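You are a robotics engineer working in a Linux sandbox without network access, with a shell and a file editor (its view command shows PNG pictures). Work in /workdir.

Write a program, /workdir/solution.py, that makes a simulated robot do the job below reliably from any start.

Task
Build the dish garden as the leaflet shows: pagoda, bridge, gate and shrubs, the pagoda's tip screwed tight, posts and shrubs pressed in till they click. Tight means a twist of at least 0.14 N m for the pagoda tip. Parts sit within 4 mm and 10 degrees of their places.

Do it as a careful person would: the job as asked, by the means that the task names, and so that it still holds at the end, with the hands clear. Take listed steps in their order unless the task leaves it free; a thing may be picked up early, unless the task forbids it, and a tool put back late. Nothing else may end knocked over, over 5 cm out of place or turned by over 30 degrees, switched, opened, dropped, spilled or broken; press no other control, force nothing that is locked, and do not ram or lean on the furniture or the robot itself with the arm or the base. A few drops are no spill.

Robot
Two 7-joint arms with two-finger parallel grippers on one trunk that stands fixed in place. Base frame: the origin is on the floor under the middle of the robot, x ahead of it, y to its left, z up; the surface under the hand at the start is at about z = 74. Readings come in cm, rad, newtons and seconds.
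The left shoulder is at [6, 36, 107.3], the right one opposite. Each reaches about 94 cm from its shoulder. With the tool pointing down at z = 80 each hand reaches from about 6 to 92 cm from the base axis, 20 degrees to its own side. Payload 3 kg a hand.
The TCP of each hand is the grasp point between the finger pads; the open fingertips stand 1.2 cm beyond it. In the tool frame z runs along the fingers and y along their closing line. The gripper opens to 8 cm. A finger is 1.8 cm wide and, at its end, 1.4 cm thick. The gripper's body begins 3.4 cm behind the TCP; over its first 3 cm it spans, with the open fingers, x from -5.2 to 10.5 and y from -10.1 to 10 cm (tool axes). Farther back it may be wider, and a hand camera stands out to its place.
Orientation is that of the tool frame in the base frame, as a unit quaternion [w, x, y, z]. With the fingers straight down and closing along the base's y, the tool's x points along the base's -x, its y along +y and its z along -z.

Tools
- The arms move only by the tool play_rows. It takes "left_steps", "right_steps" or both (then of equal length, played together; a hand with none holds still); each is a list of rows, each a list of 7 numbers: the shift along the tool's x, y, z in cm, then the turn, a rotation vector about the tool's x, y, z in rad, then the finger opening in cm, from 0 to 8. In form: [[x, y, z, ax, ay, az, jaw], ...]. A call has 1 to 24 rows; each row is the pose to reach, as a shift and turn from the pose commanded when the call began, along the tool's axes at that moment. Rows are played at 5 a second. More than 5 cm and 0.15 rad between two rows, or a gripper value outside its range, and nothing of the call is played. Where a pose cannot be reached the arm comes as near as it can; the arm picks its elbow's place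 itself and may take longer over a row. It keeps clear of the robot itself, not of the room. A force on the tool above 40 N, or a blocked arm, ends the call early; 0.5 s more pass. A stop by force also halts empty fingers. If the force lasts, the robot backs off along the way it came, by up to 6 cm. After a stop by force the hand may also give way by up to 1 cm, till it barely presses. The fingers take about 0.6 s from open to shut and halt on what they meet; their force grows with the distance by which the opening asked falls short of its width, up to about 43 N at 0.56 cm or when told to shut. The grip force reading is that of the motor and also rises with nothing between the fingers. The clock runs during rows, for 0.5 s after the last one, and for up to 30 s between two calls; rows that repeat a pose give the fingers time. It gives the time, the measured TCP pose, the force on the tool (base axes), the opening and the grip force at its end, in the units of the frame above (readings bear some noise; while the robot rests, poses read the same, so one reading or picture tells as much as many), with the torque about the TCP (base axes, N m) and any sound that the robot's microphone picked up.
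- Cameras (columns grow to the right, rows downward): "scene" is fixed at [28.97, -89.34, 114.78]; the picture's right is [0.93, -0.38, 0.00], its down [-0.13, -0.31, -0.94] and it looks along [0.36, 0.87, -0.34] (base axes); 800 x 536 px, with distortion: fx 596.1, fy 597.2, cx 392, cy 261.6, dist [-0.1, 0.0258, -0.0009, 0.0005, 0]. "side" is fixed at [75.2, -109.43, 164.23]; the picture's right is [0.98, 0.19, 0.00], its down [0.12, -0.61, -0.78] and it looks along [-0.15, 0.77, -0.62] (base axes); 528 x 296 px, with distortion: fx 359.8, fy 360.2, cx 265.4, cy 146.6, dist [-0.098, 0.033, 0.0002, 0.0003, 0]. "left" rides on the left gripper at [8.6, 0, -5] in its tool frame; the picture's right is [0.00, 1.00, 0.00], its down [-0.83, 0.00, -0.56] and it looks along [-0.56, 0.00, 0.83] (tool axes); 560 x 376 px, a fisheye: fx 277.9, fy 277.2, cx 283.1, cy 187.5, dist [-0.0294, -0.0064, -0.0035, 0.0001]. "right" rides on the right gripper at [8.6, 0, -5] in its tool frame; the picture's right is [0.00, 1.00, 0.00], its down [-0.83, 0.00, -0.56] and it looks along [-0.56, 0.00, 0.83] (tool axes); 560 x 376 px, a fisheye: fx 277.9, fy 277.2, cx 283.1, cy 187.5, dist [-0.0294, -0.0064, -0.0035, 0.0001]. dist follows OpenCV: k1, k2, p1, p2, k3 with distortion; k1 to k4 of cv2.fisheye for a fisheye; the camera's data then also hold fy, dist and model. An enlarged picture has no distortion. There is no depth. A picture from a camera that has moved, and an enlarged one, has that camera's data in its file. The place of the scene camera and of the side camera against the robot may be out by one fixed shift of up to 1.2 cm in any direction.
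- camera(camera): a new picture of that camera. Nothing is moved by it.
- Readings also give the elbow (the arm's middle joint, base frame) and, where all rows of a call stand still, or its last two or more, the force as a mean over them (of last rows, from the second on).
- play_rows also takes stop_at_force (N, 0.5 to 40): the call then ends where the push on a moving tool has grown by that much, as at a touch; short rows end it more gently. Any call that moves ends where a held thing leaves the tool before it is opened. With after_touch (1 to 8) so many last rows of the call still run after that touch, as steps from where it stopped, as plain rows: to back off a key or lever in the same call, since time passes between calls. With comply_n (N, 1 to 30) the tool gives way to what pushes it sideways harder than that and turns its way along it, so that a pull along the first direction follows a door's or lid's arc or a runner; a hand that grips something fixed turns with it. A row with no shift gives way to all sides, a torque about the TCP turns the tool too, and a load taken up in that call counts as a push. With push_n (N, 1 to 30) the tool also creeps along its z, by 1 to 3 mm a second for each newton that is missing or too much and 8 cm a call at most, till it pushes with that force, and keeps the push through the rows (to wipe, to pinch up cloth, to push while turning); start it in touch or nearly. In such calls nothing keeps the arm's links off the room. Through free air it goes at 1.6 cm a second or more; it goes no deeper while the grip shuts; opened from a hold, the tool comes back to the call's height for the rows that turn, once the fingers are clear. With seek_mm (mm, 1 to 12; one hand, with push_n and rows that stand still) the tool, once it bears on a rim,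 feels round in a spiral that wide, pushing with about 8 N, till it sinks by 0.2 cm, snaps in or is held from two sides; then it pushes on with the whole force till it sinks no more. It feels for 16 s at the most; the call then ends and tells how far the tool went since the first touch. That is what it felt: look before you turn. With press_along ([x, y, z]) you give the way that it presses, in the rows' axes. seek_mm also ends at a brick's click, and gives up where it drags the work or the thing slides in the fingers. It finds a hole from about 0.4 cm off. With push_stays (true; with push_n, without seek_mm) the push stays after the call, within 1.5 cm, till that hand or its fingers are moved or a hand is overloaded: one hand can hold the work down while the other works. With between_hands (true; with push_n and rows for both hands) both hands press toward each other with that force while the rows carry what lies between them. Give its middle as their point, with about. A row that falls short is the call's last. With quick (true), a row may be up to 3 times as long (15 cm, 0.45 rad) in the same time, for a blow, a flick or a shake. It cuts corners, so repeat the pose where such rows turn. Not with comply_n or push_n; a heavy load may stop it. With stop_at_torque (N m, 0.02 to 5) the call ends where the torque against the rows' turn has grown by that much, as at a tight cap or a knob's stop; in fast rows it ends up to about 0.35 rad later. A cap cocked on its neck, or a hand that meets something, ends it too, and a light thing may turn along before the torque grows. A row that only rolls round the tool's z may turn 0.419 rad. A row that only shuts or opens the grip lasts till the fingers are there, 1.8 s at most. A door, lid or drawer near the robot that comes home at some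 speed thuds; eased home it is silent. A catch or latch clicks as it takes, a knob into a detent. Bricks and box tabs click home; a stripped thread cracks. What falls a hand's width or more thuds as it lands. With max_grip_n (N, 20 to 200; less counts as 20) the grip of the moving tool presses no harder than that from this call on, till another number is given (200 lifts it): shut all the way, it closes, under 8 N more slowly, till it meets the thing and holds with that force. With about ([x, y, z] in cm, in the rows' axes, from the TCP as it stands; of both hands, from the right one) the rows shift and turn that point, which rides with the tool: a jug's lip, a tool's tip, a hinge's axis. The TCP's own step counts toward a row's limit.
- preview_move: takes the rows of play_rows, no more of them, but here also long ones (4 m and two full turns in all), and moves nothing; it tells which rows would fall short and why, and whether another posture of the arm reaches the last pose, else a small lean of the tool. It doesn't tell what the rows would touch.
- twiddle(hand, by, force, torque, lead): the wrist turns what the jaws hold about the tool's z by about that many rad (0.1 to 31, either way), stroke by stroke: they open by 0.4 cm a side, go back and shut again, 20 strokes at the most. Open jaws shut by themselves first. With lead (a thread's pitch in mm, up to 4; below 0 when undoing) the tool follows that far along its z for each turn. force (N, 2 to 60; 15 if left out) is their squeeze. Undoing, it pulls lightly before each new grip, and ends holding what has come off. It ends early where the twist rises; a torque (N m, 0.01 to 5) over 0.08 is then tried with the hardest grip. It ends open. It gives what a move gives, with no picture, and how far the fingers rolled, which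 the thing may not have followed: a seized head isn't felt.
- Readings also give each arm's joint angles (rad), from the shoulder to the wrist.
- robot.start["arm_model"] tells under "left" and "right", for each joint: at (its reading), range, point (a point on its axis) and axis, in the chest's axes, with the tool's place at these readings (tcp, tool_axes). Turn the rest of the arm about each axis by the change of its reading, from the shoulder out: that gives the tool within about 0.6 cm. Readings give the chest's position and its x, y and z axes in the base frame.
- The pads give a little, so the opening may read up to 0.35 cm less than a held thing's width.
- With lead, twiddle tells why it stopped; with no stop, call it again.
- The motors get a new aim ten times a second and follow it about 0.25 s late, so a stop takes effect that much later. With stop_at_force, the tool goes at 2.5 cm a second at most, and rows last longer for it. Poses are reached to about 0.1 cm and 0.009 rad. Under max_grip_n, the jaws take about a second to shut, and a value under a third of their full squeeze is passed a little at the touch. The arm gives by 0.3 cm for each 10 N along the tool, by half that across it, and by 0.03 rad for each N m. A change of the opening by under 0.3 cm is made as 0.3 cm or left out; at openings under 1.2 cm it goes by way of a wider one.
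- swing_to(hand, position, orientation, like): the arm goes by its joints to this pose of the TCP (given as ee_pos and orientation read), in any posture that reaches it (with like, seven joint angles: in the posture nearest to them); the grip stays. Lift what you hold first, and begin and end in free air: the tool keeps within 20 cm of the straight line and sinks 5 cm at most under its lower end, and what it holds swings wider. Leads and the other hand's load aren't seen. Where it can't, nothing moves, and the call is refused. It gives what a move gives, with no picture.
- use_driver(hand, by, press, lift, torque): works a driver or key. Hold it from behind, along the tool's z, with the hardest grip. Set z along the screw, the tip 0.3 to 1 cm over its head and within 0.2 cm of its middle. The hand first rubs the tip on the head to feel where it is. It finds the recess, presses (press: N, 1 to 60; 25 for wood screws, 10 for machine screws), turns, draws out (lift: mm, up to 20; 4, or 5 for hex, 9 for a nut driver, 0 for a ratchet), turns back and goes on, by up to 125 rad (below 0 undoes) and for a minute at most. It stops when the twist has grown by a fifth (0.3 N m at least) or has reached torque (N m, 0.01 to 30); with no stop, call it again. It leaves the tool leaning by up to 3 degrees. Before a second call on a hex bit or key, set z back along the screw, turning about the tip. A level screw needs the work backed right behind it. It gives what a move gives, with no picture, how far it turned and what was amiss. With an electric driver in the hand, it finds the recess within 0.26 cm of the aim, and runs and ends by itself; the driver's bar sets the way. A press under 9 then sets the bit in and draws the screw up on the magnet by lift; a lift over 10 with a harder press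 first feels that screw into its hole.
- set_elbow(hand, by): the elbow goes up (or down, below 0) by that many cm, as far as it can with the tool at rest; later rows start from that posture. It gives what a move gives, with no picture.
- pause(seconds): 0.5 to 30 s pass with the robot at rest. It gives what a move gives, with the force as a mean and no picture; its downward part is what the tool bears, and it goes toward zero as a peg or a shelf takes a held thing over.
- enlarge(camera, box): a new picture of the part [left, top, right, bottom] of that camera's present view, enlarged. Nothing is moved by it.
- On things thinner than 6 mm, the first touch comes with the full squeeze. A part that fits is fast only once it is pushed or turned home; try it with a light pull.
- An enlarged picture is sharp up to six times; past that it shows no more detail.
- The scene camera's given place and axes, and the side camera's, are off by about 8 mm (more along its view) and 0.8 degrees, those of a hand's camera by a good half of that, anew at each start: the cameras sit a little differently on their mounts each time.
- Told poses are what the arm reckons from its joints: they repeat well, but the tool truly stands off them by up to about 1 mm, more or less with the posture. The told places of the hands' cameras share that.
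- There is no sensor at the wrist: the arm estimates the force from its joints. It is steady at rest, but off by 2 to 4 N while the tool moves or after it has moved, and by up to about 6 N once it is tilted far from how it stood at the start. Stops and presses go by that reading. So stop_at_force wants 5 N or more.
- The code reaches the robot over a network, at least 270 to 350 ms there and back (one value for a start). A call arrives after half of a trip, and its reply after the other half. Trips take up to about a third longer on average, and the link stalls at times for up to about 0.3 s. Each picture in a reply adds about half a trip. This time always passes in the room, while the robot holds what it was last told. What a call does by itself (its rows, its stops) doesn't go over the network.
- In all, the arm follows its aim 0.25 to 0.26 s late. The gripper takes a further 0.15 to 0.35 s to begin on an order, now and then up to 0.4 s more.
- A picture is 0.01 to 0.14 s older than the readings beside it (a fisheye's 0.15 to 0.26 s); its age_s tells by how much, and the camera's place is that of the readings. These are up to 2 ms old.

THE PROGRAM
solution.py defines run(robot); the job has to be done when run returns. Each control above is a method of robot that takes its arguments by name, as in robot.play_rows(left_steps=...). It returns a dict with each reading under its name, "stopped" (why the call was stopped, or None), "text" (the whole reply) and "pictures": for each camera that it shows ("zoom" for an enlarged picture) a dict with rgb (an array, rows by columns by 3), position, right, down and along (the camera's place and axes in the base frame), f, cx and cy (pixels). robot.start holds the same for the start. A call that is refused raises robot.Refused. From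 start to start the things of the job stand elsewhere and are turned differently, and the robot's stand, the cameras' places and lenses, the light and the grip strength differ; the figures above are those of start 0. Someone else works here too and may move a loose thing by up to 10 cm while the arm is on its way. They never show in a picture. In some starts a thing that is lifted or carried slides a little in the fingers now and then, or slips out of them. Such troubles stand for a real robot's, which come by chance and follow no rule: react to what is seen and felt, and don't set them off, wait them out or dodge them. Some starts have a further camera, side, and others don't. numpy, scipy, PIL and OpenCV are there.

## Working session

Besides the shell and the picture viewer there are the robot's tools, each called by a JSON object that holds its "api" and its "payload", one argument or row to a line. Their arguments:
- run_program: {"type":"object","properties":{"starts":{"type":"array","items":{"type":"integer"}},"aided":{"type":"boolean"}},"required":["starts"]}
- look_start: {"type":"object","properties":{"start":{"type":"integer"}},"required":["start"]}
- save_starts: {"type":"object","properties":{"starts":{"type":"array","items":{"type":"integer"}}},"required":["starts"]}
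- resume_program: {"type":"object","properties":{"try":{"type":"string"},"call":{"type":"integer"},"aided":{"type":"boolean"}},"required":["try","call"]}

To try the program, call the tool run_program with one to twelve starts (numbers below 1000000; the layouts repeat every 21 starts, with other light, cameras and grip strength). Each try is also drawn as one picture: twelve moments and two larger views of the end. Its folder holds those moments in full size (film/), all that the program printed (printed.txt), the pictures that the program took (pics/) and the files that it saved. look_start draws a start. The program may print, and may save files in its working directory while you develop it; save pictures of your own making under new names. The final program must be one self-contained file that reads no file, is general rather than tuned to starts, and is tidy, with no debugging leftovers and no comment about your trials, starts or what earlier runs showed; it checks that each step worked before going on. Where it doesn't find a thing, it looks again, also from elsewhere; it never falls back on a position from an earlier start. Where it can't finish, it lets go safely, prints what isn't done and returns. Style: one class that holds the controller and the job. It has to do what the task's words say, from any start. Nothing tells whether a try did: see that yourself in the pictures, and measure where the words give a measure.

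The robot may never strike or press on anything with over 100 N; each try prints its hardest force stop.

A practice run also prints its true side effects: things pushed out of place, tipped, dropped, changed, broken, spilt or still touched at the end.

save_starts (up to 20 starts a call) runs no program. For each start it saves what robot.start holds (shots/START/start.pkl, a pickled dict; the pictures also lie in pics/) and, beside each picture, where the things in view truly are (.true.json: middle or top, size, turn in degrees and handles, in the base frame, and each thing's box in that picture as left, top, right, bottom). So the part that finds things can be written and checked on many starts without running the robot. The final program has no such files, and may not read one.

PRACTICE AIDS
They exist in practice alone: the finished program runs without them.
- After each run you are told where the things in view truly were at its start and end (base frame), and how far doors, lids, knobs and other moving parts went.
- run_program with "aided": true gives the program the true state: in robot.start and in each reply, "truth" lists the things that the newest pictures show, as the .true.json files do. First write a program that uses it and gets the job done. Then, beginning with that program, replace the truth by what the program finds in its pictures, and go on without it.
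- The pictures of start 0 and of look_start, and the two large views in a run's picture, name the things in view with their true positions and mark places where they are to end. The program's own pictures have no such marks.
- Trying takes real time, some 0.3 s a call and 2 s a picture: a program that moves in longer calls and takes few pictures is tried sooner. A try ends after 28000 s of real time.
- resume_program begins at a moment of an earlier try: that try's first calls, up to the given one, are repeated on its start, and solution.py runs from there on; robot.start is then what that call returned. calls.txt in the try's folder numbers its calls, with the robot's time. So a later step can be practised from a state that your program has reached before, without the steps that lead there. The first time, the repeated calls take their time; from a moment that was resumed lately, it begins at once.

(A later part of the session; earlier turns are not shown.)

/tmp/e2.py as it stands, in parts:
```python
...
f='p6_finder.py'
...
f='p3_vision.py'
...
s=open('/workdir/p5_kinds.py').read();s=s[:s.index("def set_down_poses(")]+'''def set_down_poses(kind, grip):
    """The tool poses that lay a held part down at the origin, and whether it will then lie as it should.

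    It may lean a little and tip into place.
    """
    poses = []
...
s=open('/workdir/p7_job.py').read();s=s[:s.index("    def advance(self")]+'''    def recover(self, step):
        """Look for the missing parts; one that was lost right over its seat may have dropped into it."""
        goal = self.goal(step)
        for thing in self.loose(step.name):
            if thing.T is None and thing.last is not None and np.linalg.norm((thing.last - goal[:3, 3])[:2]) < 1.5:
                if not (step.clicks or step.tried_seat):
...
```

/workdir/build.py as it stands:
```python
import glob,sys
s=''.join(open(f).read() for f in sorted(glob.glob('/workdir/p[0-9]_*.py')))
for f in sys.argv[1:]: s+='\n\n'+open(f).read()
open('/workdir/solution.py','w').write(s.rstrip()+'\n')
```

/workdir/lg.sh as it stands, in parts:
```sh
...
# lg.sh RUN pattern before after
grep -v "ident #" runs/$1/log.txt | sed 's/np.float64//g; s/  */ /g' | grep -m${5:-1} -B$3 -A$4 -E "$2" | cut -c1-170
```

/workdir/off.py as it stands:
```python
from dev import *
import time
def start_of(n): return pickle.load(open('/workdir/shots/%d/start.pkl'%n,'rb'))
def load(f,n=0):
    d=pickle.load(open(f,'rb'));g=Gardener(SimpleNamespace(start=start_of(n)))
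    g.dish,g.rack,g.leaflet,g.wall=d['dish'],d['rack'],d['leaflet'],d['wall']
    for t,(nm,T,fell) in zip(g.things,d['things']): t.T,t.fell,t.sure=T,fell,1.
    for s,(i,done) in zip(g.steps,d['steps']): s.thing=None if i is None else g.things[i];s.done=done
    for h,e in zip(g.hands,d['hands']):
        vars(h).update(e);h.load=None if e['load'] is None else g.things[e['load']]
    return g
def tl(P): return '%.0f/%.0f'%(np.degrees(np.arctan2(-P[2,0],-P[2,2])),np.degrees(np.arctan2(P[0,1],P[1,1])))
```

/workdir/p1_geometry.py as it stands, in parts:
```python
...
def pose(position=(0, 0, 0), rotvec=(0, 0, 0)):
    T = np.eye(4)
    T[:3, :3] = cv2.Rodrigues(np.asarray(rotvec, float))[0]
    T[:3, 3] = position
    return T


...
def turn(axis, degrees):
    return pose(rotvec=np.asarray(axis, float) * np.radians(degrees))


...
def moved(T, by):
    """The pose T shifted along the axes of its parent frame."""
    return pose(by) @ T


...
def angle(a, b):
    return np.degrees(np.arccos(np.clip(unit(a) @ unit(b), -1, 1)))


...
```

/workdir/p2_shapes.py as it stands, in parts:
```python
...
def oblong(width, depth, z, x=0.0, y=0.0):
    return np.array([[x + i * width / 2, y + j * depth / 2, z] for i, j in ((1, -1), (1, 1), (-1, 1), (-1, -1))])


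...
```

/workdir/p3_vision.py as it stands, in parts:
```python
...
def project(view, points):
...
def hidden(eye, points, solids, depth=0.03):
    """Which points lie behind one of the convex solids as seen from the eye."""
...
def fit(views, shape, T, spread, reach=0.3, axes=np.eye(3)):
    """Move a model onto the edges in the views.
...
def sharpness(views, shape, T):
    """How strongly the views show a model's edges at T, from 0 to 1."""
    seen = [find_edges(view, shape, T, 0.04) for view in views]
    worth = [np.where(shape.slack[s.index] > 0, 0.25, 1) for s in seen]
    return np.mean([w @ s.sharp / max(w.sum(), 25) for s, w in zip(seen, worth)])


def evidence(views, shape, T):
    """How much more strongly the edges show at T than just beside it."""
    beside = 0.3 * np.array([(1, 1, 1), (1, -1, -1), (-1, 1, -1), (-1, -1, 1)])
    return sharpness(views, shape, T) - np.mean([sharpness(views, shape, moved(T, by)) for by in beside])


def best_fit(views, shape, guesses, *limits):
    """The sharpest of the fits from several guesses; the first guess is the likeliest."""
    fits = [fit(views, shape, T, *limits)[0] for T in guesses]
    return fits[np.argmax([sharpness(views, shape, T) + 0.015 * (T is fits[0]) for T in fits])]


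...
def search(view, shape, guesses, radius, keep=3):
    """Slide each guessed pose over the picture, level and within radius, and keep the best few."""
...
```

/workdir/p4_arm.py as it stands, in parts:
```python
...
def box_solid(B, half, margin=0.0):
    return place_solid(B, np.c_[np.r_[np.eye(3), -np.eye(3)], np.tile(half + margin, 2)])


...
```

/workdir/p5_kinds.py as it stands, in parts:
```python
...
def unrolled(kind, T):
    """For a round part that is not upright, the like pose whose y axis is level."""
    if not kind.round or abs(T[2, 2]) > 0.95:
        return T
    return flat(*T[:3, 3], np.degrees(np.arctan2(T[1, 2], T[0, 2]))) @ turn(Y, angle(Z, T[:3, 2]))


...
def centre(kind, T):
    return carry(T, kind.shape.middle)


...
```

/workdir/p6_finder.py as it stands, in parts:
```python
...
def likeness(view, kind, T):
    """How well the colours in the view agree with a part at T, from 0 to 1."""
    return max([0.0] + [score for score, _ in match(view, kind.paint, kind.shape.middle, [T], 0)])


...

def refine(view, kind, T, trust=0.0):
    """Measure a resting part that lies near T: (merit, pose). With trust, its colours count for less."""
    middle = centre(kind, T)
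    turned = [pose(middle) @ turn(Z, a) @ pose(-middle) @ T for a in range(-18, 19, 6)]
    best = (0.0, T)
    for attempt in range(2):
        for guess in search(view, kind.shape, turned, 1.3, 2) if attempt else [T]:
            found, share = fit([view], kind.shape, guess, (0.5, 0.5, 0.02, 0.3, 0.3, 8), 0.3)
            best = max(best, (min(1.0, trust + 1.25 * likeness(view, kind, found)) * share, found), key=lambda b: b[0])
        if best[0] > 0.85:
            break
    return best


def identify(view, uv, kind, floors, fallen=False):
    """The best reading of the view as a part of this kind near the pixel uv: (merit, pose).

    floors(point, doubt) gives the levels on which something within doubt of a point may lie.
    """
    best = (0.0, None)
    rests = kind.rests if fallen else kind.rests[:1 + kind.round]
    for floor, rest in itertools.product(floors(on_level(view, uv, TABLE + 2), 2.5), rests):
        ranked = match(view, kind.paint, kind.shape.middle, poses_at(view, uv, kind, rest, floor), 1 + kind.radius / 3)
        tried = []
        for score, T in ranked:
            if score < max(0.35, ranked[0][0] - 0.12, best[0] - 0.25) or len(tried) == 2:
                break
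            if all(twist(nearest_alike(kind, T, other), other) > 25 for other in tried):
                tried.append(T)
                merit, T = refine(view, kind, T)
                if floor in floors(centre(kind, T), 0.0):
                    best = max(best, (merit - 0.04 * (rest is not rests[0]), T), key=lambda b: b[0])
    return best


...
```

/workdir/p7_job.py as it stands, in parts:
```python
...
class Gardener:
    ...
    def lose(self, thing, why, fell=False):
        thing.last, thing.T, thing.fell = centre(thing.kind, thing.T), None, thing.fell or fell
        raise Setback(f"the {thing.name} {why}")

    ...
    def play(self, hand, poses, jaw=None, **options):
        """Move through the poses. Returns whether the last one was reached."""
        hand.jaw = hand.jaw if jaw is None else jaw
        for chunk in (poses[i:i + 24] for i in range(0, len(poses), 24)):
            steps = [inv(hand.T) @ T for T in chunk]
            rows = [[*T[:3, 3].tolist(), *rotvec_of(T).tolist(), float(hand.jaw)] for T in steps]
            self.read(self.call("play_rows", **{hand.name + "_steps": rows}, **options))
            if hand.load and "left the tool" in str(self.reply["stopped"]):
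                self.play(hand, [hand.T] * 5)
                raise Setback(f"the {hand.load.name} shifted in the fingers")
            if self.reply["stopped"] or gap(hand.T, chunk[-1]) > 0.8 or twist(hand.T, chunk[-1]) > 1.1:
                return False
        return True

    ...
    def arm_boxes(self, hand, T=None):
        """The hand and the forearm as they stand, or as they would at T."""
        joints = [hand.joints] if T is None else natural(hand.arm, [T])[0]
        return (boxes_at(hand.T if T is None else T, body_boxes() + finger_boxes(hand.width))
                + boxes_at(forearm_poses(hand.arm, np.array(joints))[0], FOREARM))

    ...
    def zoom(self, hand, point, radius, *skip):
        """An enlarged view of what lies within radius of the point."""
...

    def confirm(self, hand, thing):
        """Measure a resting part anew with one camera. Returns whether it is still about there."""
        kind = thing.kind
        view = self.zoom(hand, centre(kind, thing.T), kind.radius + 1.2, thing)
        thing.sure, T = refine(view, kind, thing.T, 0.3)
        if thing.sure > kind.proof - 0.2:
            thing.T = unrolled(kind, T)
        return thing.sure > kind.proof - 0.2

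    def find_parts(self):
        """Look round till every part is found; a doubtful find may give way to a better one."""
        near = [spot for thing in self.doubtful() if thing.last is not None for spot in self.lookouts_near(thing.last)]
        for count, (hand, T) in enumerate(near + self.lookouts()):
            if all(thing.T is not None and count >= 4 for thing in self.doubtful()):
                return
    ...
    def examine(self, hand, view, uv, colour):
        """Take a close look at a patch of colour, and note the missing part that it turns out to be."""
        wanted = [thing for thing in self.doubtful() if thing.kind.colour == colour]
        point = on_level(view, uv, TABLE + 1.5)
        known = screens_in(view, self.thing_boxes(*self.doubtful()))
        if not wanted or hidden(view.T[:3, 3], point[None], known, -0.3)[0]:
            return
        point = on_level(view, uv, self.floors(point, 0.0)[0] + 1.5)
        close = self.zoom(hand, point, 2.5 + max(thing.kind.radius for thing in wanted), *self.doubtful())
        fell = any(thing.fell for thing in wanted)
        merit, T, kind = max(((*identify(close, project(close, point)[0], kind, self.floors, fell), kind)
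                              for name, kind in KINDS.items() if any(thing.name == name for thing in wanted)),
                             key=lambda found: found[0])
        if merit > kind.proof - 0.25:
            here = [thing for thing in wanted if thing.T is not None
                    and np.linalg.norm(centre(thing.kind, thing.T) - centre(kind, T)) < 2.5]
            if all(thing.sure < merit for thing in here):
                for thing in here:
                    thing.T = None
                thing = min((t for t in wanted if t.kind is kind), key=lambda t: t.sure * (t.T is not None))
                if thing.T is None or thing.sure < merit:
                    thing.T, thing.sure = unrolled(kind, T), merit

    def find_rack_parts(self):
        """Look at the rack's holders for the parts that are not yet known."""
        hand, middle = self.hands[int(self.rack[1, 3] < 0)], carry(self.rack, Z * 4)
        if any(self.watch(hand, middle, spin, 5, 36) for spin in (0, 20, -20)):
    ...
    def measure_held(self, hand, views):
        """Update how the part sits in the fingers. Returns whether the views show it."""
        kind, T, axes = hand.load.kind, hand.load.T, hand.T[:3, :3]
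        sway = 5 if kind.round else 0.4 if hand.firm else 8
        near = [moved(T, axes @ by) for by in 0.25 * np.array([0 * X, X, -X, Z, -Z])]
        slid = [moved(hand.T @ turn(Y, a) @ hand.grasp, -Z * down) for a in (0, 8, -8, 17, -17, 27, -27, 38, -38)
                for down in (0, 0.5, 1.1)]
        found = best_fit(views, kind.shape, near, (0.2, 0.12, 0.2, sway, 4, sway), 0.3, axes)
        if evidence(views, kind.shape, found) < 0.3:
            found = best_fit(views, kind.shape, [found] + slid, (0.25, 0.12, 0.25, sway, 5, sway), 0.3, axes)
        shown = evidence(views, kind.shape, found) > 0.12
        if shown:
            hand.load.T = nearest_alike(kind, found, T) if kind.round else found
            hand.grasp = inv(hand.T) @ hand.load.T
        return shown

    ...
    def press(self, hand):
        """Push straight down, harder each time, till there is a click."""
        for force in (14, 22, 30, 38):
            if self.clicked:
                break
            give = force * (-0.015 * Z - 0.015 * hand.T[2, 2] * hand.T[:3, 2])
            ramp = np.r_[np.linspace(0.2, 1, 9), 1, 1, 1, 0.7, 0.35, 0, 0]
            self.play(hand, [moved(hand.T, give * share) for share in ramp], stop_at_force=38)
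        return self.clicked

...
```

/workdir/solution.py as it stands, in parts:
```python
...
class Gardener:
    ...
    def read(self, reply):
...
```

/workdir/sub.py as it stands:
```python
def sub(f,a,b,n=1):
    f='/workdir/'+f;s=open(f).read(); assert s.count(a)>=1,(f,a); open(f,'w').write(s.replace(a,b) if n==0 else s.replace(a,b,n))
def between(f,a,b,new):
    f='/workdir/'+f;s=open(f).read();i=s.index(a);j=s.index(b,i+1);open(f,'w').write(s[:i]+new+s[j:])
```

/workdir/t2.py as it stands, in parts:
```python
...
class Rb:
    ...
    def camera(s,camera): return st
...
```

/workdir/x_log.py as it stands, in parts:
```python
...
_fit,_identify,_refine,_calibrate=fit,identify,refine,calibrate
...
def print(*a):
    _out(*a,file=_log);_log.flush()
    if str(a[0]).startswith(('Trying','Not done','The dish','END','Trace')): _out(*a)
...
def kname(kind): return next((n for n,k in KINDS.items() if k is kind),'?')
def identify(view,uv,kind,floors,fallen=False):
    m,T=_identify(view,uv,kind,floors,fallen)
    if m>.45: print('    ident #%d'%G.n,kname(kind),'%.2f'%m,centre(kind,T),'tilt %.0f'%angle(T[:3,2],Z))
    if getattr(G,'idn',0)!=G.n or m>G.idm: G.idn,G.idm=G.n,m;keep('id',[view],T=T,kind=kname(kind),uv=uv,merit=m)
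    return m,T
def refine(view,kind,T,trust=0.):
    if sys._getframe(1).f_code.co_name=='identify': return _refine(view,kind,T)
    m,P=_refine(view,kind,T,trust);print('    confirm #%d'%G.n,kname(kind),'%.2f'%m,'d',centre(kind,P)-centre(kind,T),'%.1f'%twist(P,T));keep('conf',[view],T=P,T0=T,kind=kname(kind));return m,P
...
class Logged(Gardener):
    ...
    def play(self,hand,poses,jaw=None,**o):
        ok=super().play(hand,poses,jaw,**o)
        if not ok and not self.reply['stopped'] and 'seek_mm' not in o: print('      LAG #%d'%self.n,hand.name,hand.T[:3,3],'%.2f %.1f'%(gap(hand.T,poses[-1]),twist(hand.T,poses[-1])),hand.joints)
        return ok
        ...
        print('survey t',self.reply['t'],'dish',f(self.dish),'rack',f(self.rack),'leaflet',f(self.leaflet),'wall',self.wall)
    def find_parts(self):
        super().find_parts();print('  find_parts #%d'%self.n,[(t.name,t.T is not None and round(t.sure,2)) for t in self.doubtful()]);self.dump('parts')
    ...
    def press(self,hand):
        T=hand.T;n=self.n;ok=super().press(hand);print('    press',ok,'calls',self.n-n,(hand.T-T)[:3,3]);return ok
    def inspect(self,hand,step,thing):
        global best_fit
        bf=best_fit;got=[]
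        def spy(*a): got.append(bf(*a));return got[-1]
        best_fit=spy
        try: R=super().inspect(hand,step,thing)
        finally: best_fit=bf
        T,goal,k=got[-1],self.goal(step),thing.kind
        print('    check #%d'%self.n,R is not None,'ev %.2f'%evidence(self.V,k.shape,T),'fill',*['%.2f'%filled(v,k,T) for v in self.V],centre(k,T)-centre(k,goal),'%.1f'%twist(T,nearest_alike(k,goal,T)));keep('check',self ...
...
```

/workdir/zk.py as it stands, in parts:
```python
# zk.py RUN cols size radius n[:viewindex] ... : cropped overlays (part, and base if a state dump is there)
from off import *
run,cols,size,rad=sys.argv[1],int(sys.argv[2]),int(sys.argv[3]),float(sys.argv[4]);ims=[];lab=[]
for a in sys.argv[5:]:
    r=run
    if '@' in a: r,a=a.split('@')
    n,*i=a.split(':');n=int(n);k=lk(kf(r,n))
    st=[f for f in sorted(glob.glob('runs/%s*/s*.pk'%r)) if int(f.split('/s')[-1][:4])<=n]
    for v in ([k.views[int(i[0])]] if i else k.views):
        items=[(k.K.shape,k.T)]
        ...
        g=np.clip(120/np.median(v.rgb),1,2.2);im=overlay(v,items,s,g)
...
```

```bash
cd /workdir && mkdir -p old/c7 && cp p*.py x_log.py old/c7/ && cat > e1.py <<'E'
from sub import *
sub('p3_vision.py','''    return np.mean([w @ s.sharp / max(w.sum(), 25) for s, w in zip(seen, worth)])''',
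'''    return sum(w @ s.sharp for s, w in zip(seen, worth)) / max(sum(w.sum() for w in worth), 25)''')
between('p6_finder.py','def refine(','def identify(','''def refine(view, kind, T, trust=0.0):
    """Measure a resting part that lies near T: (merit, pose). With trust, its colours count for less."""
    middle = centre(kind, T)
    turned = [pose(middle) @ turn(Z, a) @ pose(-middle) @ T for a in range(-18, 19, 6)]
    best = (0.0, T)
    for attempt in range(2):
        for guess in search(view, kind.shape, turned, 1.3, 2) if attempt else [T]:
            found, share = fit([view], kind.shape, guess, (0.5, 0.5, 0.02, 0.3, 0.3, 8), 0.3)
            edges = np.clip(0.2 + 2.4 * evidence([view], kind.shape, found), 0, 1)
            colours = min(1.0, trust + 1.25 * likeness(view, kind, found))
            best = max(best, (share * edges * colours, found), key=lambda b: b[0])
        if best[0] > 0.85:
            break
    return best


''')
sub('p6_finder.py','def identify(view, uv, kind, floors, fallen=False):','def identify(view, uv, kind, floors, fallen, trust=0.0):')
sub('p6_finder.py','merit, T = refine(view, kind, T)\n','merit, T = refine(view, kind, T, trust)\n')
between('p7_job.py','    def confirm(','    def find_parts(','''    def confirm(self, hand, thing):
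        """Measure a resting part anew with one camera. Returns whether it is still about there."""
        kind, point = thing.kind, centre(thing.kind, thing.T)
        view = self.zoom(hand, point, kind.radius + 1.5, thing)
        merit, T = refine(view, kind, thing.T, 0.7)
        if merit < 0.8:
            merit, T = max((merit, T), identify(view, project(view, point)[0], kind, self.floors, True, 0.4),
                           key=lambda found: found[0])
        there = merit > (0.35 if np.linalg.norm(centre(kind, T) - point) < 0.4 else 0.6)
        if there:
            thing.T, thing.sure = unrolled(kind, T), merit
        return there

''')
sub('p7_job.py','''        thing.last, thing.T, thing.fell = centre(thing.kind, thing.T), None, thing.fell or fell
''','''        thing.last, thing.T, thing.sure = centre(thing.kind, thing.T), None, 0.0
        thing.fell |= fell
''')
sub('p7_job.py','self.play(hand, [hand.T] * 5)','self.play(hand, [hand.T] * 16)')
sub('p7_job.py','''                if thing.T is None or thing.sure < merit:
                    thing.T, thing.sure = unrolled(kind, T), merit
''','''                if thing.T is None or thing.sure < merit:
                    thing.T, thing.sure = unrolled(kind, T), merit
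        for thing in wanted:
            if thing.T is None and thing.kind is kind and thing.sure < merit:
                thing.last, thing.sure = centre(kind, T), merit
''')
sub('p7_job.py','''            found = best_fit(views, kind.shape, [found] + slid, (0.25, 0.12, 0.25, sway, 5, sway), 0.3, axes)
''','''            far = best_fit(views, kind.shape, slid, (0.25, 0.12, 0.25, sway, 5, sway), 0.3, axes)
            if evidence(views, kind.shape, far) > max(0.25, evidence(views, kind.shape, found) + 0.1):
                found = far
''')
sub('p7_job.py','for force in (14, 22, 30, 38):','for force in (16, 26, 36, 46, 58):')
sub('p7_job.py','stop_at_force=38)','stop_at_force=37)')
sub('x_log.py','''def identify(view,uv,kind,floors,fallen=False):
    m,T=_identify(view,uv,kind,floors,fallen)
''','''def identify(view,uv,kind,floors,fallen,trust=0.):
    m,T=_identify(view,uv,kind,floors,fallen,trust)
    if trust: print('    reident',kname(kind),'%.2f'%m,*(() if T is None else (centre(kind,T),'tilt %.0f'%angle(T[:3,2],Z))));return m,T
''')
sub('x_log.py',"if sys._getframe(1).f_code.co_name=='identify': return _refine(view,kind,T)","if sys._getframe(1).f_code.co_name=='identify': return _refine(view,kind,T,trust)")
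sub('x_log.py','''        T=hand.T;n=self.n;ok=super().press(hand);''','''        T=hand.T;n=self.n
        for force in (16, 26, 36, 46, 58):
            if self.clicked: break
            give = force * (-0.015 * Z - 0.015 * hand.T[2, 2] * hand.T[:3, 2]);T0=hand.T
            self.play(hand, [moved(hand.T, give * share) for share in np.r_[np.linspace(0.2, 1, 9), 1, 1, 1]], stop_at_force=37)
            print('      peak',force,self.reply[hand.name+'_force'],(hand.T-T0)[:3,3],self.clicked,self.reply['stopped'],hand.width)
            self.play(hand, [moved(hand.T, -give * share) for share in (.3,.65,1,1)])
            print('      back',self.reply[hand.name+'_force'],(hand.T-T0)[:3,3])
        ok=self.clicked;''')
E
python3 e1.py && cat > t15.py <<'E'
from off import *
g=load('runs/035_start1/'+sorted(f for f in os.listdir('runs/035_start1') if f.endswith('adv.pk') and int(f[1:5])<=160)[-1])
print(os.listdir('runs/035_start1')[:0])
E
grep -v "ident #" runs/035_start1/log.txt | sed 's/np.float64//g; s/  */ /g' | grep -B8 -A3 "held #165" | cut -c1-170;  grep -v "ident #" runs/035_start0/log.txt | sed 's/np.float64//g; s/  */ /g' | grep -B8 -A12 "held #158" | cut -c1-170; ls runs/035_start1 | grep ^s01
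```

```text
 lower left -0.12 [-0.01 0.02] calls 5 F [-3.9 0.6 2. ]
 reg D 0.30 [0.01 0.01 0. ] | r 0.68 [-0.02 -0.13 0.03] | l 0.28 [-0.02 0.02 0.02] ang 65
 check #153 True ev 0.60 fill 1.00 0.81 [ 0.04 -0.05 -0.05] 0.4
== #153 t325 medium roof plan 1.18 right w4.7 -48/61 seat -48/-91 0.5s
 confirm #156 medium roof 0.83 d [0.02 0.18 0. ] 0.2
 held #161 True r 0.47 w 4.64 d(tool) [ 0.04 0.1 -0.05] [ 0.03 -0.16 -0.02]
 plan 0.47 right w4.6 -48/61 seat -48/-91 0.0s
 reg D 0.27 [ 0.01 -0.02 -0. ] | r 0.50 [ 0. -0.13 -0.01] | l 0.24 [-0.02 0.03 0.01] ang 72
 held #165 True r 0.26 l 0.22 w 4.64 d(tool) [-0.01 0.02 0.41] [-0.02 15.74 0.04]
Trying again: the medium roof has turned in the fingers.
 plan 3.12 right w4.6 -48/-91 rest -32/-0 [ 58.85 -30.13 75.82] 1.2s
 #167 r [ 58.89 -30.14 80.93] F [ 1. -0.6 0. ] w 3.16 | the held thing left the tool; the commanded pose | thud
 reg D 0.39 [0.05 0.04 0. ] | r 0.67 [0. 0.01 0.01] | l 0.48 [-0.09 -0.06 0.12] ang 62
 check #142 True ev 0.65 fill 1.00 0.64 [ 0.01 0.01 -0.08] 0.8
== #142 t314 medium roof plan 2.18 right w4.7 37/-168 seat 37/-89 0.5s
 withdraw left 1
 confirm #147 medium roof 0.97 d [0.07 0.06 0. ] 0.1
 held #153 True r 0.59 w 4.62 d(tool) [-0.07 -0.03 -0.01] [-0.02 -0.81 0.03]
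 plan 2.96 right w4.6 37/-168 seat 36/-89 1.2s
 reg D 0.41 [-0.07 -0.04 -0. ] | r 0.26 [ 0.07 0.06 -0.02] | l 0.55 [-0.01 -0. -0.01] ang 122
 held #158 True r 0.54 l 0.36 w 4.62 d(tool) [ 0.07 0.07 -0.07] [0.05 0.96 0.05]
 lower left -0.63 [ 0.04 -0.05] calls 2 F [3.2 2.2 2.3]
 reg D 0.41 [ 0.06 -0.03 0. ] | r 0.27 [ 0.07 0.05 -0.02] | l 0.57 [-0.01 0. 0. ] ang 122
 held #167 True r 0.34 l 0.01 w 4.65 d(tool) [ 1.32 -0.03 0.73] [ 0.04 15.5 -0.07]
 reg D 0.38 [-0. -0.01 -0. ] | r 0.27 [ 0.08 0.06 -0.05] | l 0.54 [-0. 0.01 0. ] ang 128
 held #173 False r 0.17 l -0.04 w 4.65 d(tool) [0. 0. 0.] [0. 0. 0.]
Trying again: the medium roof does not show clearly in the fingers.
 plan 3.11 right w4.7 52/-89 rest 32/-180 [ 62.13 -32.99 77.8 ] ROUGH 1.1s
 confirm #180 medium roof 0.57 d [ 0.13 -0.04 0. ] 0.3
== #180 t410 medium roof plan 0.71 right w4.7 -28/0 seat -48/-89 0.6s
 confirm #184 medium roof 0.55 d [-1.3 0.32 -0. ] 4.7
 held #189 True r 0.13 w 4.65 d(tool) [-0.73 -0.03 0.57] [ -0.02 -25.58 0.04]
 plan 0.75 right w4.7 -28/-4 seat -74/91 0.0s
s0100_adv.pk
s0102_adv.pk
s0111_adv.pk
s0124_adv.pk
s0130_adv.pk
s0138_adv.pk
s0151_adv.pk
s0153_adv.pk
s0161_adv.pk
s0165_adv.pk
s0168_adv.pk
s0172_parts.pk
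s0179_adv.pk
s0189_adv.pk
s0196_adv.pk
```

```bash
cd /workdir && python3 zk.py 035_start0 4 300 6 158 167 173 035_start1@165 && grep -A1 -E "^#(159|160|161|162|163) " runs/035_start0/text.txt | cut -c1-200; grep -E "right_(ee_pos|force|wrist)" runs/035_start0/text.txt | sed -n 1,3p
```

```text
#159 play_rows {}
t: 358.9
--
#160 play_rows {}
t: 360.4
--
#161 play_rows {}
t: 361.8
--
#162 play_rows {}
t: 363.2
--
#163 play_rows {'stop_at_force': 5}
t: 368.8
right_ee_pos: [56.05, -31.26, 101.34]
right_force: [-0.1, -0.5, -0.2]
right_wrist_torque: [-0.02, 0.08, 0.04]
```

View /workdir/v/a.png

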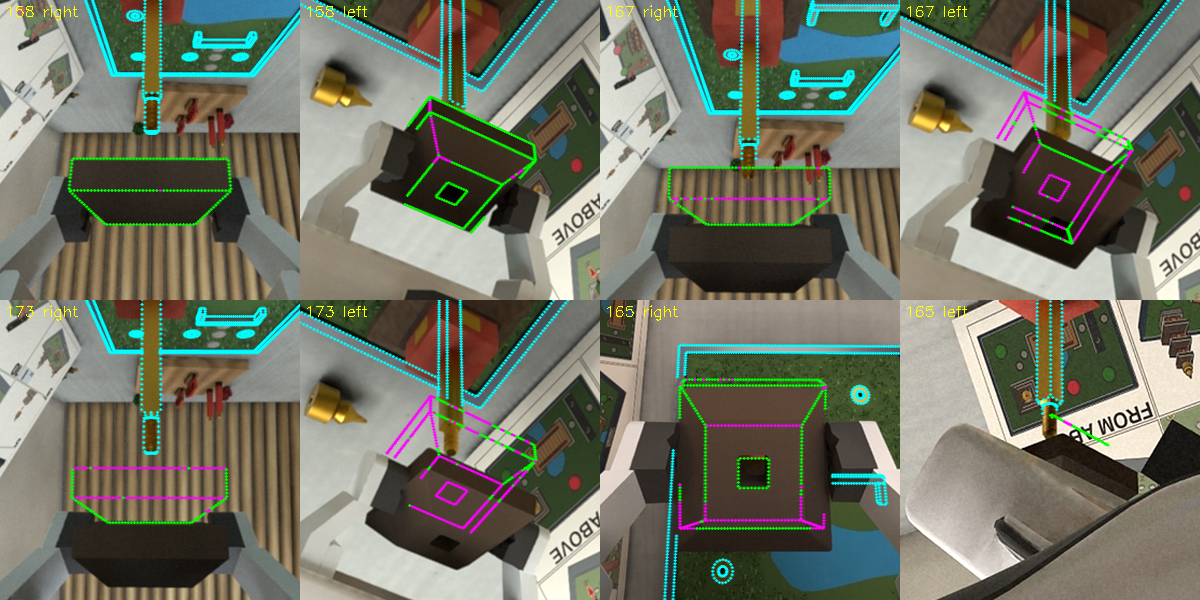

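```bash
cd /workdir && awk '/^#/{p=($1=="#162"||$1=="#163"||$1=="#164"||$1=="#165")} p' runs/035_start0/text.txt | grep -vE "^left|elbow|chest|joint" | cut -c1-220; grep -n "squeeze\|grip" runs/035_start0/calls.txt | sed -n 1,3p | cut -c1-200; grep -h "grasp_force" runs/035_start0/text.txt | awk '{print $2}' | sort -n | uniq -c | sort -rn | head -8
```

```text
#162 play_rows {}
t: 363.2
right_ee_pos: [72.36, -10.91, 93.13]
right_orientation: [0.227, -0.663, 0.678, 0.22]
right_force: [0.9, -0.4, 1.7]
right_mean force: [0.97, -0.26, 1.69]
right_wrist_torque: [-0.09, 0.07, -0.03]
right_gripper_width: 4.62
right_grasp_force: 25.4
#163 play_rows {'stop_at_force': 5}
t: 368.8
right_ee_pos: [72.39, -10.89, 89.8]
right_orientation: [0.227, -0.663, 0.678, 0.22]
right_force: [1.4, -0.1, 2.4]
right_wrist_torque: [-0.12, 0.07, 0.15]
right_gripper_width: 4.62
right_grasp_force: 25.2
#164 play_rows {'stop_at_force': 5}
t: 374.4
right_ee_pos: [72.42, -10.96, 85.64]
right_orientation: [0.223, -0.667, 0.676, 0.219]
right_force: [3.2, 2.2, 2.3]
right_wrist_torque: [0.05, 0.13, 0.18]
right_gripper_width: 4.65
right_grasp_force: 26.4
#165 play_rows {}
t: 376.7
right_ee_pos: [72.33, -10.96, 93.49]
right_orientation: [0.222, -0.667, 0.677, 0.219]
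right_force: [1.1, -0.4, 0.6]
right_wrist_torque: [0.11, 0.01, 0.05]
right_gripper_width: 4.65
right_grasp_force: 26.3
    280 0.1
    275 0.0
     45 25.5
     39 33.4
     39 25.8
     38 33.5
     35 25.3
     34 25.7
```

```bash
cd /workdir && python3 - <<'E'
from sub import *
sub('p7_job.py','for down in (0, 0.5, 1.1)]','for down in (0, 0.5, 1.1, -1, -2)]')
E
cat > t15.py <<'E'
from off import *
g=load('runs/035_start1/s0165_adv.pk');L,R=g.hands;g0=load('runs/035_start1/s0161_adv.pk')
s=next(s for s in g.steps if not s.done);t=R.load;t.T=R.T@g0.hands[1].grasp
print('L',L.T[:3,3],tl(L.T),'before',g0.hands[0].T[:3,3],'R',R.T[:3,3],tl(R.T))
focus=t.T[:3,3]-Z;eye=(L.T@L.mount)[:3,3]
sight = focus + np.r_[oblong(2, 2, 0.3), oblong(2, 2, 2)]
B=g.arm_boxes(R,R.T);print(eye,focus)
for b in B: print(np.round(b[0][:3,3]),hidden(eye,sight,[box_solid(*b)]).mean())
E
python3 t15.py
```

```text
L [ 44.79  12.45 113.98] 30/40 before [ 44.78  12.42 113.98] R [ 73.21 -11.08  93.92] -48/-91
[ 37.178  18.917 113.909] [ 73.112 -11.128  91.405]
[73. -7. 97.] 0.75
[ 73.  -5. 100.] 1.0
[73. -3. 96.] 0.0
[ 73. -11. 106.] 0.0
[ 73.  -7. 105.] 0.0
[ 73.  -4. 107.] 0.0
[ 73.   3. 107.] 0.0
[ 76. -11.  94.] 0.0
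[77. -9. 96.] 0.0
[ 70. -11.  94.] 0.125
[70. -9. 96.] 0.25
[ 51.  -6. 117.] 1.0
```

```bash
cd /workdir && python3 build.py x_log.py && python3 -c "import ast;ast.parse(open('solution.py').read())"
```

```text
(no output)
```

{"api": "run_program", "payload": {
  "starts": [0,1,2,5,8,9,10,12],
  "aided": true
}}

```text
start 0: the program ran to its end; ended at 512 s after 235 calls; force stops 0; side effects: none; picture: runs/036_start0/film.png
truly, at the start (base frame, cm): garden dish middle [68.6, -2.3, 82.4], turned -91.0 degrees; pagoda plinth middle [64.4, -32.6, 75.7], turned 146.0 degrees; large roof middle [90.1, -35.1, 75.0], turned 176.0 degrees; large storey middle [75.7, -33.7, 74.9], turned -83.0 degrees; medium roof middle [45.0, -28.3, 74.9], turned -12.0 degrees; small storey middle [40.7, -6.8, 74.8], turned -167.0 degrees; small roof middle [69.0, -45.3, 74.8], turned -165.0 degrees; bridge railing middle [67.4, 39.1, 78.0], turned -97.0 degrees; bridge railing middle [66.0, 28.2, 78.0], turned -97.0 degrees; bridge deck middle [47.7, -20.8, 75.2], turned 177.0 degrees; gate lintel middle [49.7, -0.1, 74.7], turned 164.0 degrees; pagoda tip middle [72.2, -23.3, 75.1], turned 1.0 degrees; gate post middle [60.3, 38.5, 79.2], turned 83.0 degrees; gate post middle [59.5, 32.5, 79.2], turned 83.0 degrees; green shrub middle [90.1, 25.0, 75.9], turned 106.0 degrees; red shrub middle [56.6, 41.1, 76.3], turned -148.0 degrees
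truly, at the end (base frame, cm): 
Trying again: the large roof slipped out of the fingers.
Trying again: the small roof slipped out of the fingers.
Trying again: the small roof can't be reached.
Trying again: the small roof can't be reached.
Trying again: the small roof can't be reached.
Trying again: the small roof can't be reached.
Trying again: the small roof can't be reached.
Trace debug abort at small roof
END t 509.3 calls 235 real 526

start 1: the program ran to its end; ended at 1051 s after 403 calls; force stops 0; side effects: none; picture: runs/036_start1/film.png
truly, at the start (base frame, cm): garden dish middle [69.0, -2.8, 82.4], turned -89.0 degrees; pagoda plinth middle [78.0, -35.0, 75.7], turned -6.0 degrees; large roof middle [68.3, -28.0, 75.0], turned 139.0 degrees; large storey middle [77.9, -43.6, 74.9], turned 61.0 degrees; medium roof middle [60.0, -53.1, 74.9], turned -151.0 degrees; small storey middle [65.4, -41.1, 74.8], turned 113.0 degrees; small roof middle [82.7, -54.6, 74.8], turned 101.0 degrees; bridge railing middle [74.5, 33.0, 78.0], turned -90.0 degrees; bridge railing middle [74.5, 22.0, 78.0], turned -90.0 degrees; bridge deck middle [47.0, -22.8, 75.2], turned -139.0 degrees; gate lintel middle [49.0, 4.8, 74.7], turned -50.0 degrees; pagoda tip middle [44.2, -4.3, 75.1], turned 42.0 degrees; gate post middle [67.5, 31.5, 79.2], turned 90.0 degrees; gate post middle [67.5, 25.5, 79.2], turned 90.0 degrees; green shrub middle [86.3, 45.5, 75.9], turned -161.0 degrees; red shrub middle [54.3, 20.5, 75.9], turned -49.0 degrees
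truly, at the end (base frame, cm): garden dish middle [69.0, -2.8, 82.4], turned -89.0 degrees; pagoda plinth middle [73.0, -11.3, 78.9], turned -180.0 degrees; large roof middle [73.1, -11.2, 81.6], turned -89.0 degrees; large storey middle [73.1, -11.3, 83.6], turned -89.0 degrees; medium roof middle [73.0, -11.2, 85.4], turned 0.0 degrees; small storey middle [73.0, -11.3, 87.2], turned -180.0 degrees; small roof middle [73.0, -11.3, 88.8], turned -89.0 degrees; bridge railing middle [63.7, -2.0, 80.2], turned -89.0 degrees; bridge railing middle [67.0, -1.9, 80.2], turned 91.0 degrees; bridge deck middle [65.4, -1.9, 78.4], turned -89.0 degrees; gate lintel middle [49.0, 4.8, 74.7], turned -50.0 degrees; pagoda tip middle [73.0, -11.3, 91.5], turned -93.0 degrees; gate post middle [67.4, 31.5, 79.2], turned 90.0 degrees; gate post middle [67.4, 25.5, 79.2], turned 90.0 degrees; green shrub middle [86.2, 45.5, 75.9], turned -161.0 degrees; red shrub middle [74.7, -0.8, 79.1], turned -14.0 degrees
Trying again: the green shrub was not caught.
Trying again: the green shrub was not caught.
Trying again: the green shrub was not caught.
Trying again: the green shrub was not caught.
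Trying again: the green shrub was not caught.
Trying again: the green shrub was not caught.
Trace debug abort at green shrub
END t 1050.4 calls 403 real 1145

start 2: the program ran to its end; ended at 3163 s after 1263 calls; force stops 0; side effects: none; picture: runs/036_start2/film.png
truly, at the start (base frame, cm): garden dish middle [71.0, 2.0, 82.4], turned -90.0 degrees; pagoda plinth middle [76.1, -21.5, 75.7], turned -169.0 degrees; large roof middle [40.0, -13.3, 75.0], turned -158.0 degrees; large storey middle [56.2, -19.8, 74.9], turned -44.0 degrees; medium roof middle [51.1, -5.9, 74.9], turned -145.0 degrees; small storey middle [69.8, -30.4, 74.8], turned 38.0 degrees; small roof middle [87.6, -31.2, 74.8], turned -106.0 degrees; bridge railing middle [74.5, 38.0, 78.0], turned -90.0 degrees; bridge railing middle [74.5, 27.0, 78.0], turned -90.0 degrees; bridge deck middle [56.5, 32.8, 75.2], turned 74.0 degrees; gate lintel middle [51.5, 15.2, 74.7], turned -8.0 degrees; pagoda tip middle [65.7, -16.4, 75.1], turned -164.0 degrees; gate post middle [67.5, 36.5, 79.2], turned 90.0 degrees; gate post middle [67.5, 30.5, 79.2], turned 90.0 degrees; green shrub middle [66.6, 50.2, 75.9], turned -24.0 degrees; red shrub middle [89.5, 28.6, 75.9], turned 172.0 degrees
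truly, at the end (base frame, cm): garden dish middle [70.0, 3.4, 82.4], turned -90.0 degrees; pagoda plinth middle [74.0, -5.0, 78.9], turned 180.0 degrees; large roof middle [74.0, -5.0, 81.6], turned 90.0 degrees; large storey middle [74.0, -5.0, 83.6], turned 179.0 degrees; medium roof middle [74.0, -5.0, 85.4], turned 0.0 degrees; small storey middle [74.1, -5.1, 87.2], turned -90.0 degrees; small roof middle [74.1, -5.1, 88.8], turned -90.0 degrees; bridge railing middle [64.7, 4.3, 80.2], turned -90.0 degrees; bridge railing middle [68.1, 4.3, 80.2], turned 90.0 degrees; bridge deck middle [66.4, 4.3, 78.4], turned 90.0 degrees; gate lintel middle [51.5, 15.2, 74.7], turned -8.0 degrees; pagoda tip middle [74.0, -5.1, 91.5], turned 96.0 degrees; gate post middle [67.5, 36.5, 79.2], turned 90.0 degrees; gate post middle [67.5, 30.5, 79.2], turned 90.0 degrees; green shrub middle [76.1, 13.4, 79.1], turned 0.0 degrees; red shrub middle [75.8, 5.4, 79.1], turned -16.0 degrees
Trying again: the plinth is no longer where it was.
Trying again: the left hand did not get to its place.
Trying again: the place for the medium roof does not show where it was.
Trying again: the green shrub can't be found.
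Trying again: the green shrub can't be found.
Trying again: the green shrub can't be found.
Trying again: the green shrub can't be found.
Trying again: the green shrub can't be found.
Trying again: the green shrub can't be found.
Trace debug abort at green shrub
END t 3162.1 calls 1263 real 3377

start 5: the program ran to its end; ended at 1298 s after 549 calls; force stops 0; side effects: none; picture: runs/036_start5/film.png
truly, at the start (base frame, cm): garden dish middle [71.7, -9.9, 82.4], turned -88.0 degrees; pagoda plinth middle [51.3, -28.9, 75.7], turned 89.0 degrees; large roof middle [79.5, -59.3, 75.0], turned -92.0 degrees; large storey middle [91.0, -40.2, 74.9], turned -10.0 degrees; medium roof middle [72.2, -37.9, 74.9], turned -107.0 degrees; small storey middle [49.2, -44.0, 74.8], turned -23.0 degrees; small roof middle [70.0, -51.4, 74.8], turned 34.0 degrees; bridge railing middle [74.5, 28.0, 78.0], turned -90.0 degrees; bridge railing middle [74.5, 17.0, 78.0], turned -90.0 degrees; bridge deck middle [52.0, -16.6, 75.2], turned 66.0 degrees; gate lintel middle [47.7, 15.6, 74.7], turned -91.0 degrees; pagoda tip middle [48.2, 3.2, 75.1], turned 4.0 degrees; gate post middle [67.5, 26.5, 79.2], turned 90.0 degrees; gate post middle [67.5, 20.5, 79.2], turned 90.0 degrees; green shrub middle [71.9, 42.9, 75.9], turned -91.0 degrees; red shrub middle [81.0, 39.0, 75.9], turned 60.0 degrees
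truly, at the end (base frame, cm): garden dish middle [71.7, -9.9, 82.4], turned -88.0 degrees; pagoda plinth middle [76.0, -18.3, 78.9], turned -179.0 degrees; large roof middle [76.0, -18.3, 81.6], turned -88.0 degrees; large storey middle [75.9, -18.3, 83.6], turned -178.0 degrees; medium roof middle [75.9, -18.3, 85.4], turned 92.0 degrees; small storey middle [76.0, -18.3, 87.2], turned 92.0 degrees; small roof middle [76.0, -18.3, 88.8], turned 91.0 degrees; bridge railing middle [69.8, -9.1, 80.2], turned -89.0 degrees; bridge railing middle [66.4, -9.2, 80.2], turned -89.0 degrees; bridge deck middle [68.1, -9.1, 78.4], turned 91.0 degrees; gate lintel middle [67.9, -0.1, 84.5], turned -88.0 degrees; pagoda tip middle [76.0, -18.3, 91.5], turned -67.0 degrees; gate post middle [71.0, 0.0, 80.5], turned -177.0 degrees; gate post middle [64.8, -0.1, 80.5], turned 167.0 degrees; green shrub middle [77.4, 0.3, 79.1], turned 18.0 degrees; red shrub middle [77.4, -7.8, 79.1], turned 3.0 degrees
Trying again: the green shrub was not caught.
Trying again: the lintel slipped out of the fingers.
The dish garden is built.
END t 1298.3 calls 549 real 1547

start 8: the program ran to its end; ended at 1601 s after 630 calls; force stops 0; side effects: none; picture: runs/036_start8/film.png
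truly, at the start (base frame, cm): garden dish middle [71.8, 6.3, 82.4], turned -88.0 degrees; pagoda plinth middle [89.3, -27.2, 75.7], turned -151.0 degrees; large roof middle [46.3, -22.5, 75.0], turned -41.0 degrees; large storey middle [60.7, -29.7, 74.9], turned 168.0 degrees; medium roof middle [55.5, -13.2, 74.9], turned 120.0 degrees; small storey middle [78.2, -21.7, 74.8], turned 1.0 degrees; small roof middle [49.6, 2.5, 74.8], turned 37.0 degrees; bridge railing middle [71.0, 45.7, 78.0], turned -78.0 degrees; bridge railing middle [73.3, 35.0, 78.0], turned -78.0 degrees; bridge deck middle [47.2, 21.9, 75.2], turned 149.0 degrees; gate lintel middle [41.8, 5.3, 74.7], turned -177.0 degrees; pagoda tip middle [56.5, 9.0, 75.1], turned 39.0 degrees; gate post middle [64.5, 42.8, 79.2], turned 102.0 degrees; gate post middle [65.8, 36.9, 79.2], turned 102.0 degrees; green shrub middle [94.9, 41.0, 75.9], turned -153.0 degrees; red shrub middle [87.5, 41.0, 75.9], turned -109.0 degrees
truly, at the end (base frame, cm): garden dish middle [71.9, 4.9, 82.4], turned -92.0 degrees; pagoda plinth middle [75.8, -3.8, 78.9], turned -91.0 degrees; large roof middle [75.7, -3.8, 81.6], turned 178.0 degrees; large storey middle [75.7, -3.8, 83.6], turned 88.0 degrees; medium roof middle [75.7, -3.8, 85.4], turned 88.0 degrees; small storey middle [75.7, -3.8, 87.2], turned -2.0 degrees; small roof middle [75.7, -3.7, 88.8], turned -92.0 degrees; bridge railing middle [66.9, 5.9, 80.2], turned -91.0 degrees; bridge railing middle [70.3, 5.9, 80.2], turned 88.0 degrees; bridge deck middle [68.6, 5.9, 78.4], turned 88.0 degrees; gate lintel middle [68.7, 14.9, 84.5], turned -92.0 degrees; pagoda tip middle [75.7, -3.8, 91.5], turned 100.0 degrees; gate post middle [65.6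, 15.0, 80.5], turned 43.0 degrees; gate post middle [71.8, 14.9, 80.5], turned 89.0 degrees; green shrub middle [66.2, -5.8, 79.2], turned -26.0 degrees; red shrub middle [77.8, 6.7, 79.1], turned 142.0 degrees
Trying again: the place for the small roof does not show where it was.
Trying again: the green shrub slipped out of the fingers.
The dish garden is built.
END t 1601.1 calls 630 real 1904

start 9: the program ran to its end; ended at 1546 s after 594 calls; force stops 0; side effects: none; picture: runs/036_start9/film.png
truly, at the start (base frame, cm): garden dish middle [70.7, 1.7, 82.4], turned -95.0 degrees; pagoda plinth middle [78.6, -21.6, 75.7], turned -64.0 degrees; large roof middle [48.0, -9.9, 75.0], turned 175.0 degrees; large storey middle [64.8, -35.5, 74.9], turned 41.0 degrees; medium roof middle [54.7, -21.3, 74.9], turned -58.0 degrees; small storey middle [57.9, -30.5, 74.8], turned 175.0 degrees; small roof middle [75.4, -43.2, 74.8], turned -41.0 degrees; bridge railing middle [79.0, 38.0, 78.0], turned -90.0 degrees; bridge railing middle [79.0, 27.0, 78.0], turned -90.0 degrees; bridge deck middle [44.9, 3.2, 75.2], turned -6.0 degrees; gate lintel middle [54.1, 15.7, 74.7], turned 18.0 degrees; pagoda tip middle [64.0, -19.4, 75.1], turned -88.0 degrees; gate post middle [72.0, 36.5, 79.2], turned 90.0 degrees; gate post middle [72.0, 30.5, 79.2], turned 90.0 degrees; green shrub middle [83.8, 49.5, 75.9], turned -122.0 degrees; red shrub middle [91.6, 31.5, 75.9], turned -177.0 degrees
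truly, at the end (base frame, cm): garden dish middle [70.8, 1.7, 82.4], turned -95.0 degrees; pagoda plinth middle [73.9, -7.1, 78.9], turned -5.0 degrees; large roof middle [73.9, -7.1, 81.6], turned 84.0 degrees; large storey middle [73.9, -7.1, 83.6], turned -96.0 degrees; medium roof middle [73.9, -7.1, 85.4], turned 175.0 degrees; small storey middle [73.9, -7.1, 87.2], turned -95.0 degrees; small roof middle [73.9, -7.2, 88.8], turned -6.0 degrees; bridge railing middle [65.8, 3.3, 80.2], turned -95.0 degrees; bridge railing middle [69.3, 3.0, 80.7], turned 85.0 degrees; bridge deck middle [67.5, 3.1, 78.4], turned -95.0 degrees; gate lintel middle [68.2, 12.0, 84.5], turned -95.0 degrees; pagoda tip middle [74.0, -7.2, 91.5], turned -84.0 degrees; gate post middle [71.3, 11.7, 80.5], turned -155.0 degrees; gate post middle [65.2, 12.3, 80.5], turned -50.0 degrees; green shrub middle [77.7, 11.1, 79.1], turned 9.0 degrees; red shrub middle [76.7, 3.1, 79.1], turned -20.0 degrees
Trying again: the green shrub does not show clearly in the fingers.
Trying again: the green shrub does not show clearly in the fingers.
Trying again: the green shrub was not caught.
Trying again: the green shrub is no longer where it was.
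The dish garden is built.
END t 1546.2 calls 594 real 1832

start 10: the program ran to its end; ended at 1476 s after 635 calls; force stops 0; side effects: none; picture: runs/036_start10/film.png
truly, at the start (base frame, cm): garden dish middle [72.5, -2.6, 82.4], turned -91.0 degrees; pagoda plinth middle [51.0, -4.9, 75.7], turned -46.0 degrees; large roof middle [48.6, -20.8, 75.0], turned 98.0 degrees; large storey middle [64.8, -52.9, 74.9], turned 139.0 degrees; medium roof middle [75.6, -43.9, 74.9], turned 49.0 degrees; small storey middle [67.3, -26.3, 74.8], turned -19.0 degrees; small roof middle [57.3, -32.0, 74.8], turned 86.0 degrees; bridge railing middle [74.5, 33.0, 78.0], turned -90.0 degrees; bridge railing middle [74.5, 22.0, 78.0], turned -90.0 degrees; bridge deck middle [44.5, 7.2, 75.2], turned -27.0 degrees; gate lintel middle [57.5, 24.1, 74.7], turned 3.0 degrees; pagoda tip middle [70.7, -21.6, 75.1], turned -164.0 degrees; gate post middle [67.5, 31.5, 79.2], turned 90.0 degrees; gate post middle [67.5, 25.5, 79.2], turned 90.0 degrees; green shrub middle [94.6, 42.3, 75.9], turned 178.0 degrees; red shrub middle [91.1, 24.1, 75.9], turned -13.0 degrees
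truly, at the end (base frame, cm): garden dish middle [72.5, -2.6, 82.4], turned -91.0 degrees; pagoda plinth middle [76.3, -11.3, 78.9], turned 179.0 degrees; large roof middle [76.3, -11.2, 81.6], turned -1.0 degrees; large storey middle [76.3, -11.2, 83.6], turned 89.0 degrees; medium roof middle [76.3, -11.2, 85.4], turned 89.0 degrees; small storey middle [76.3, -11.2, 87.2], turned -2.0 degrees; small roof middle [76.3, -11.2, 88.8], turned -91.0 degrees; bridge railing middle [67.4, -2.1, 79.2], turned -91.0 degrees; bridge railing middle [70.8, -1.6, 79.2], turned 89.0 degrees; bridge deck middle [58.0, 3.1, 77.0], turned 177.0 degrees; gate lintel middle [57.5, 24.1, 74.7], turned 3.0 degrees; pagoda tip middle [76.3, -11.2, 91.5], turned 105.0 degrees; gate post middle [67.5, 31.5, 79.2], turned 90.0 degrees; gate post middle [67.5, 25.5, 79.2], turned 90.0 degrees; green shrub middle [94.6, 42.3, 75.9], turned 178.0 degrees; red shrub middle [78.4, -0.8, 79.1], turned -1.0 degrees
Trying again: the railing does not go in.
Trying again: the place for the railing does not show where it was.
Trying again: the railing does not go in.
Trying again: the place for the railing does not show where it was.
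Trying again: the railing has turned in the fingers.
Trying again: the green shrub was not caught.
Trying again: the green shrub can't be reached.
Trying again: the green shrub can't be reached.
Trying again: the green shrub can't be reached.
Trying again: the green shrub can't be reached.
Trying again: the green shrub can't be reached.
Trying again: the green shrub can't be reached.
Trace debug abort at green shrub
END t 1475.2 calls 635 real 1926

start 12: the program ran to its end; ended at 786 s after 322 calls; force stops 0; side effects: none; picture: runs/036_start12/film.png
truly, at the start (base frame, cm): garden dish middle [68.5, -4.8, 82.4], turned -92.0 degrees; pagoda plinth middle [63.8, -47.0, 75.7], turned 167.0 degrees; large roof middle [74.3, -52.9, 75.0], turned 132.0 degrees; large storey middle [47.9, -12.6, 74.9], turned 19.0 degrees; medium roof middle [88.8, -40.5, 74.9], turned 8.0 degrees; small storey middle [71.0, -38.1, 74.8], turned 156.0 degrees; small roof middle [57.4, -25.5, 74.8], turned 112.0 degrees; bridge railing middle [74.5, 33.0, 78.0], turned -90.0 degrees; bridge railing middle [74.5, 22.0, 78.0], turned -90.0 degrees; bridge deck middle [48.0, -2.0, 75.2], turned -140.0 degrees; gate lintel middle [47.6, 16.7, 74.7], turned -167.0 degrees; pagoda tip middle [47.5, -36.1, 75.1], turned 169.0 degrees; gate post middle [67.5, 31.5, 79.2], turned 90.0 degrees; gate post middle [67.5, 25.5, 79.2], turned 90.0 degrees; green shrub middle [74.5, 45.0, 75.9], turned -94.0 degrees; red shrub middle [91.3, 17.6, 75.9], turned -174.0 degrees
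truly, at the end (base frame, cm): garden dish middle [68.5, -4.8, 82.4], turned -92.0 degrees; pagoda plinth middle [72.2, -13.4, 78.9], turned -92.0 degrees; large roof middle [72.2, -13.4, 81.6], turned -2.0 degrees; large storey middle [72.2, -13.4, 83.6], turned 88.0 degrees; medium roof middle [72.2, -13.4, 85.4], turned -92.0 degrees; small storey middle [72.2, -13.5, 87.2], turned 178.0 degrees; small roof middle [72.2, -13.4, 88.8], turned 177.0 degrees; bridge railing middle [63.4, -3.5, 80.2], turned -92.0 degrees; bridge railing middle [66.8, -3.7, 80.2], turned 88.0 degrees; bridge deck middle [65.1, -3.6, 78.4], turned -92.0 degrees; gate lintel middle [47.6, 16.7, 74.7], turned -167.0 degrees; pagoda tip middle [72.2, -13.4, 91.5], turned 71.0 degrees; gate post middle [67.5, 31.5, 79.2], turned 90.0 degrees; gate post middle [67.5, 25.5, 79.2], turned 90.0 degrees; green shrub middle [74.5, 45.0, 75.9], turned -94.0 degrees; red shrub middle [91.3, 17.6, 75.9], turned -174.0 degrees
Trying again: the red shrub can't be reached.
Trying again: the red shrub can't be reached.
Trying again: the red shrub can't be reached.
Trying again: the red shrub can't be reached.
Trying again: the red shrub can't be reached.
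Trying again: the red shrub can't be reached.
Trace debug abort at red shrub
END t 784.9 calls 322 real 894
```

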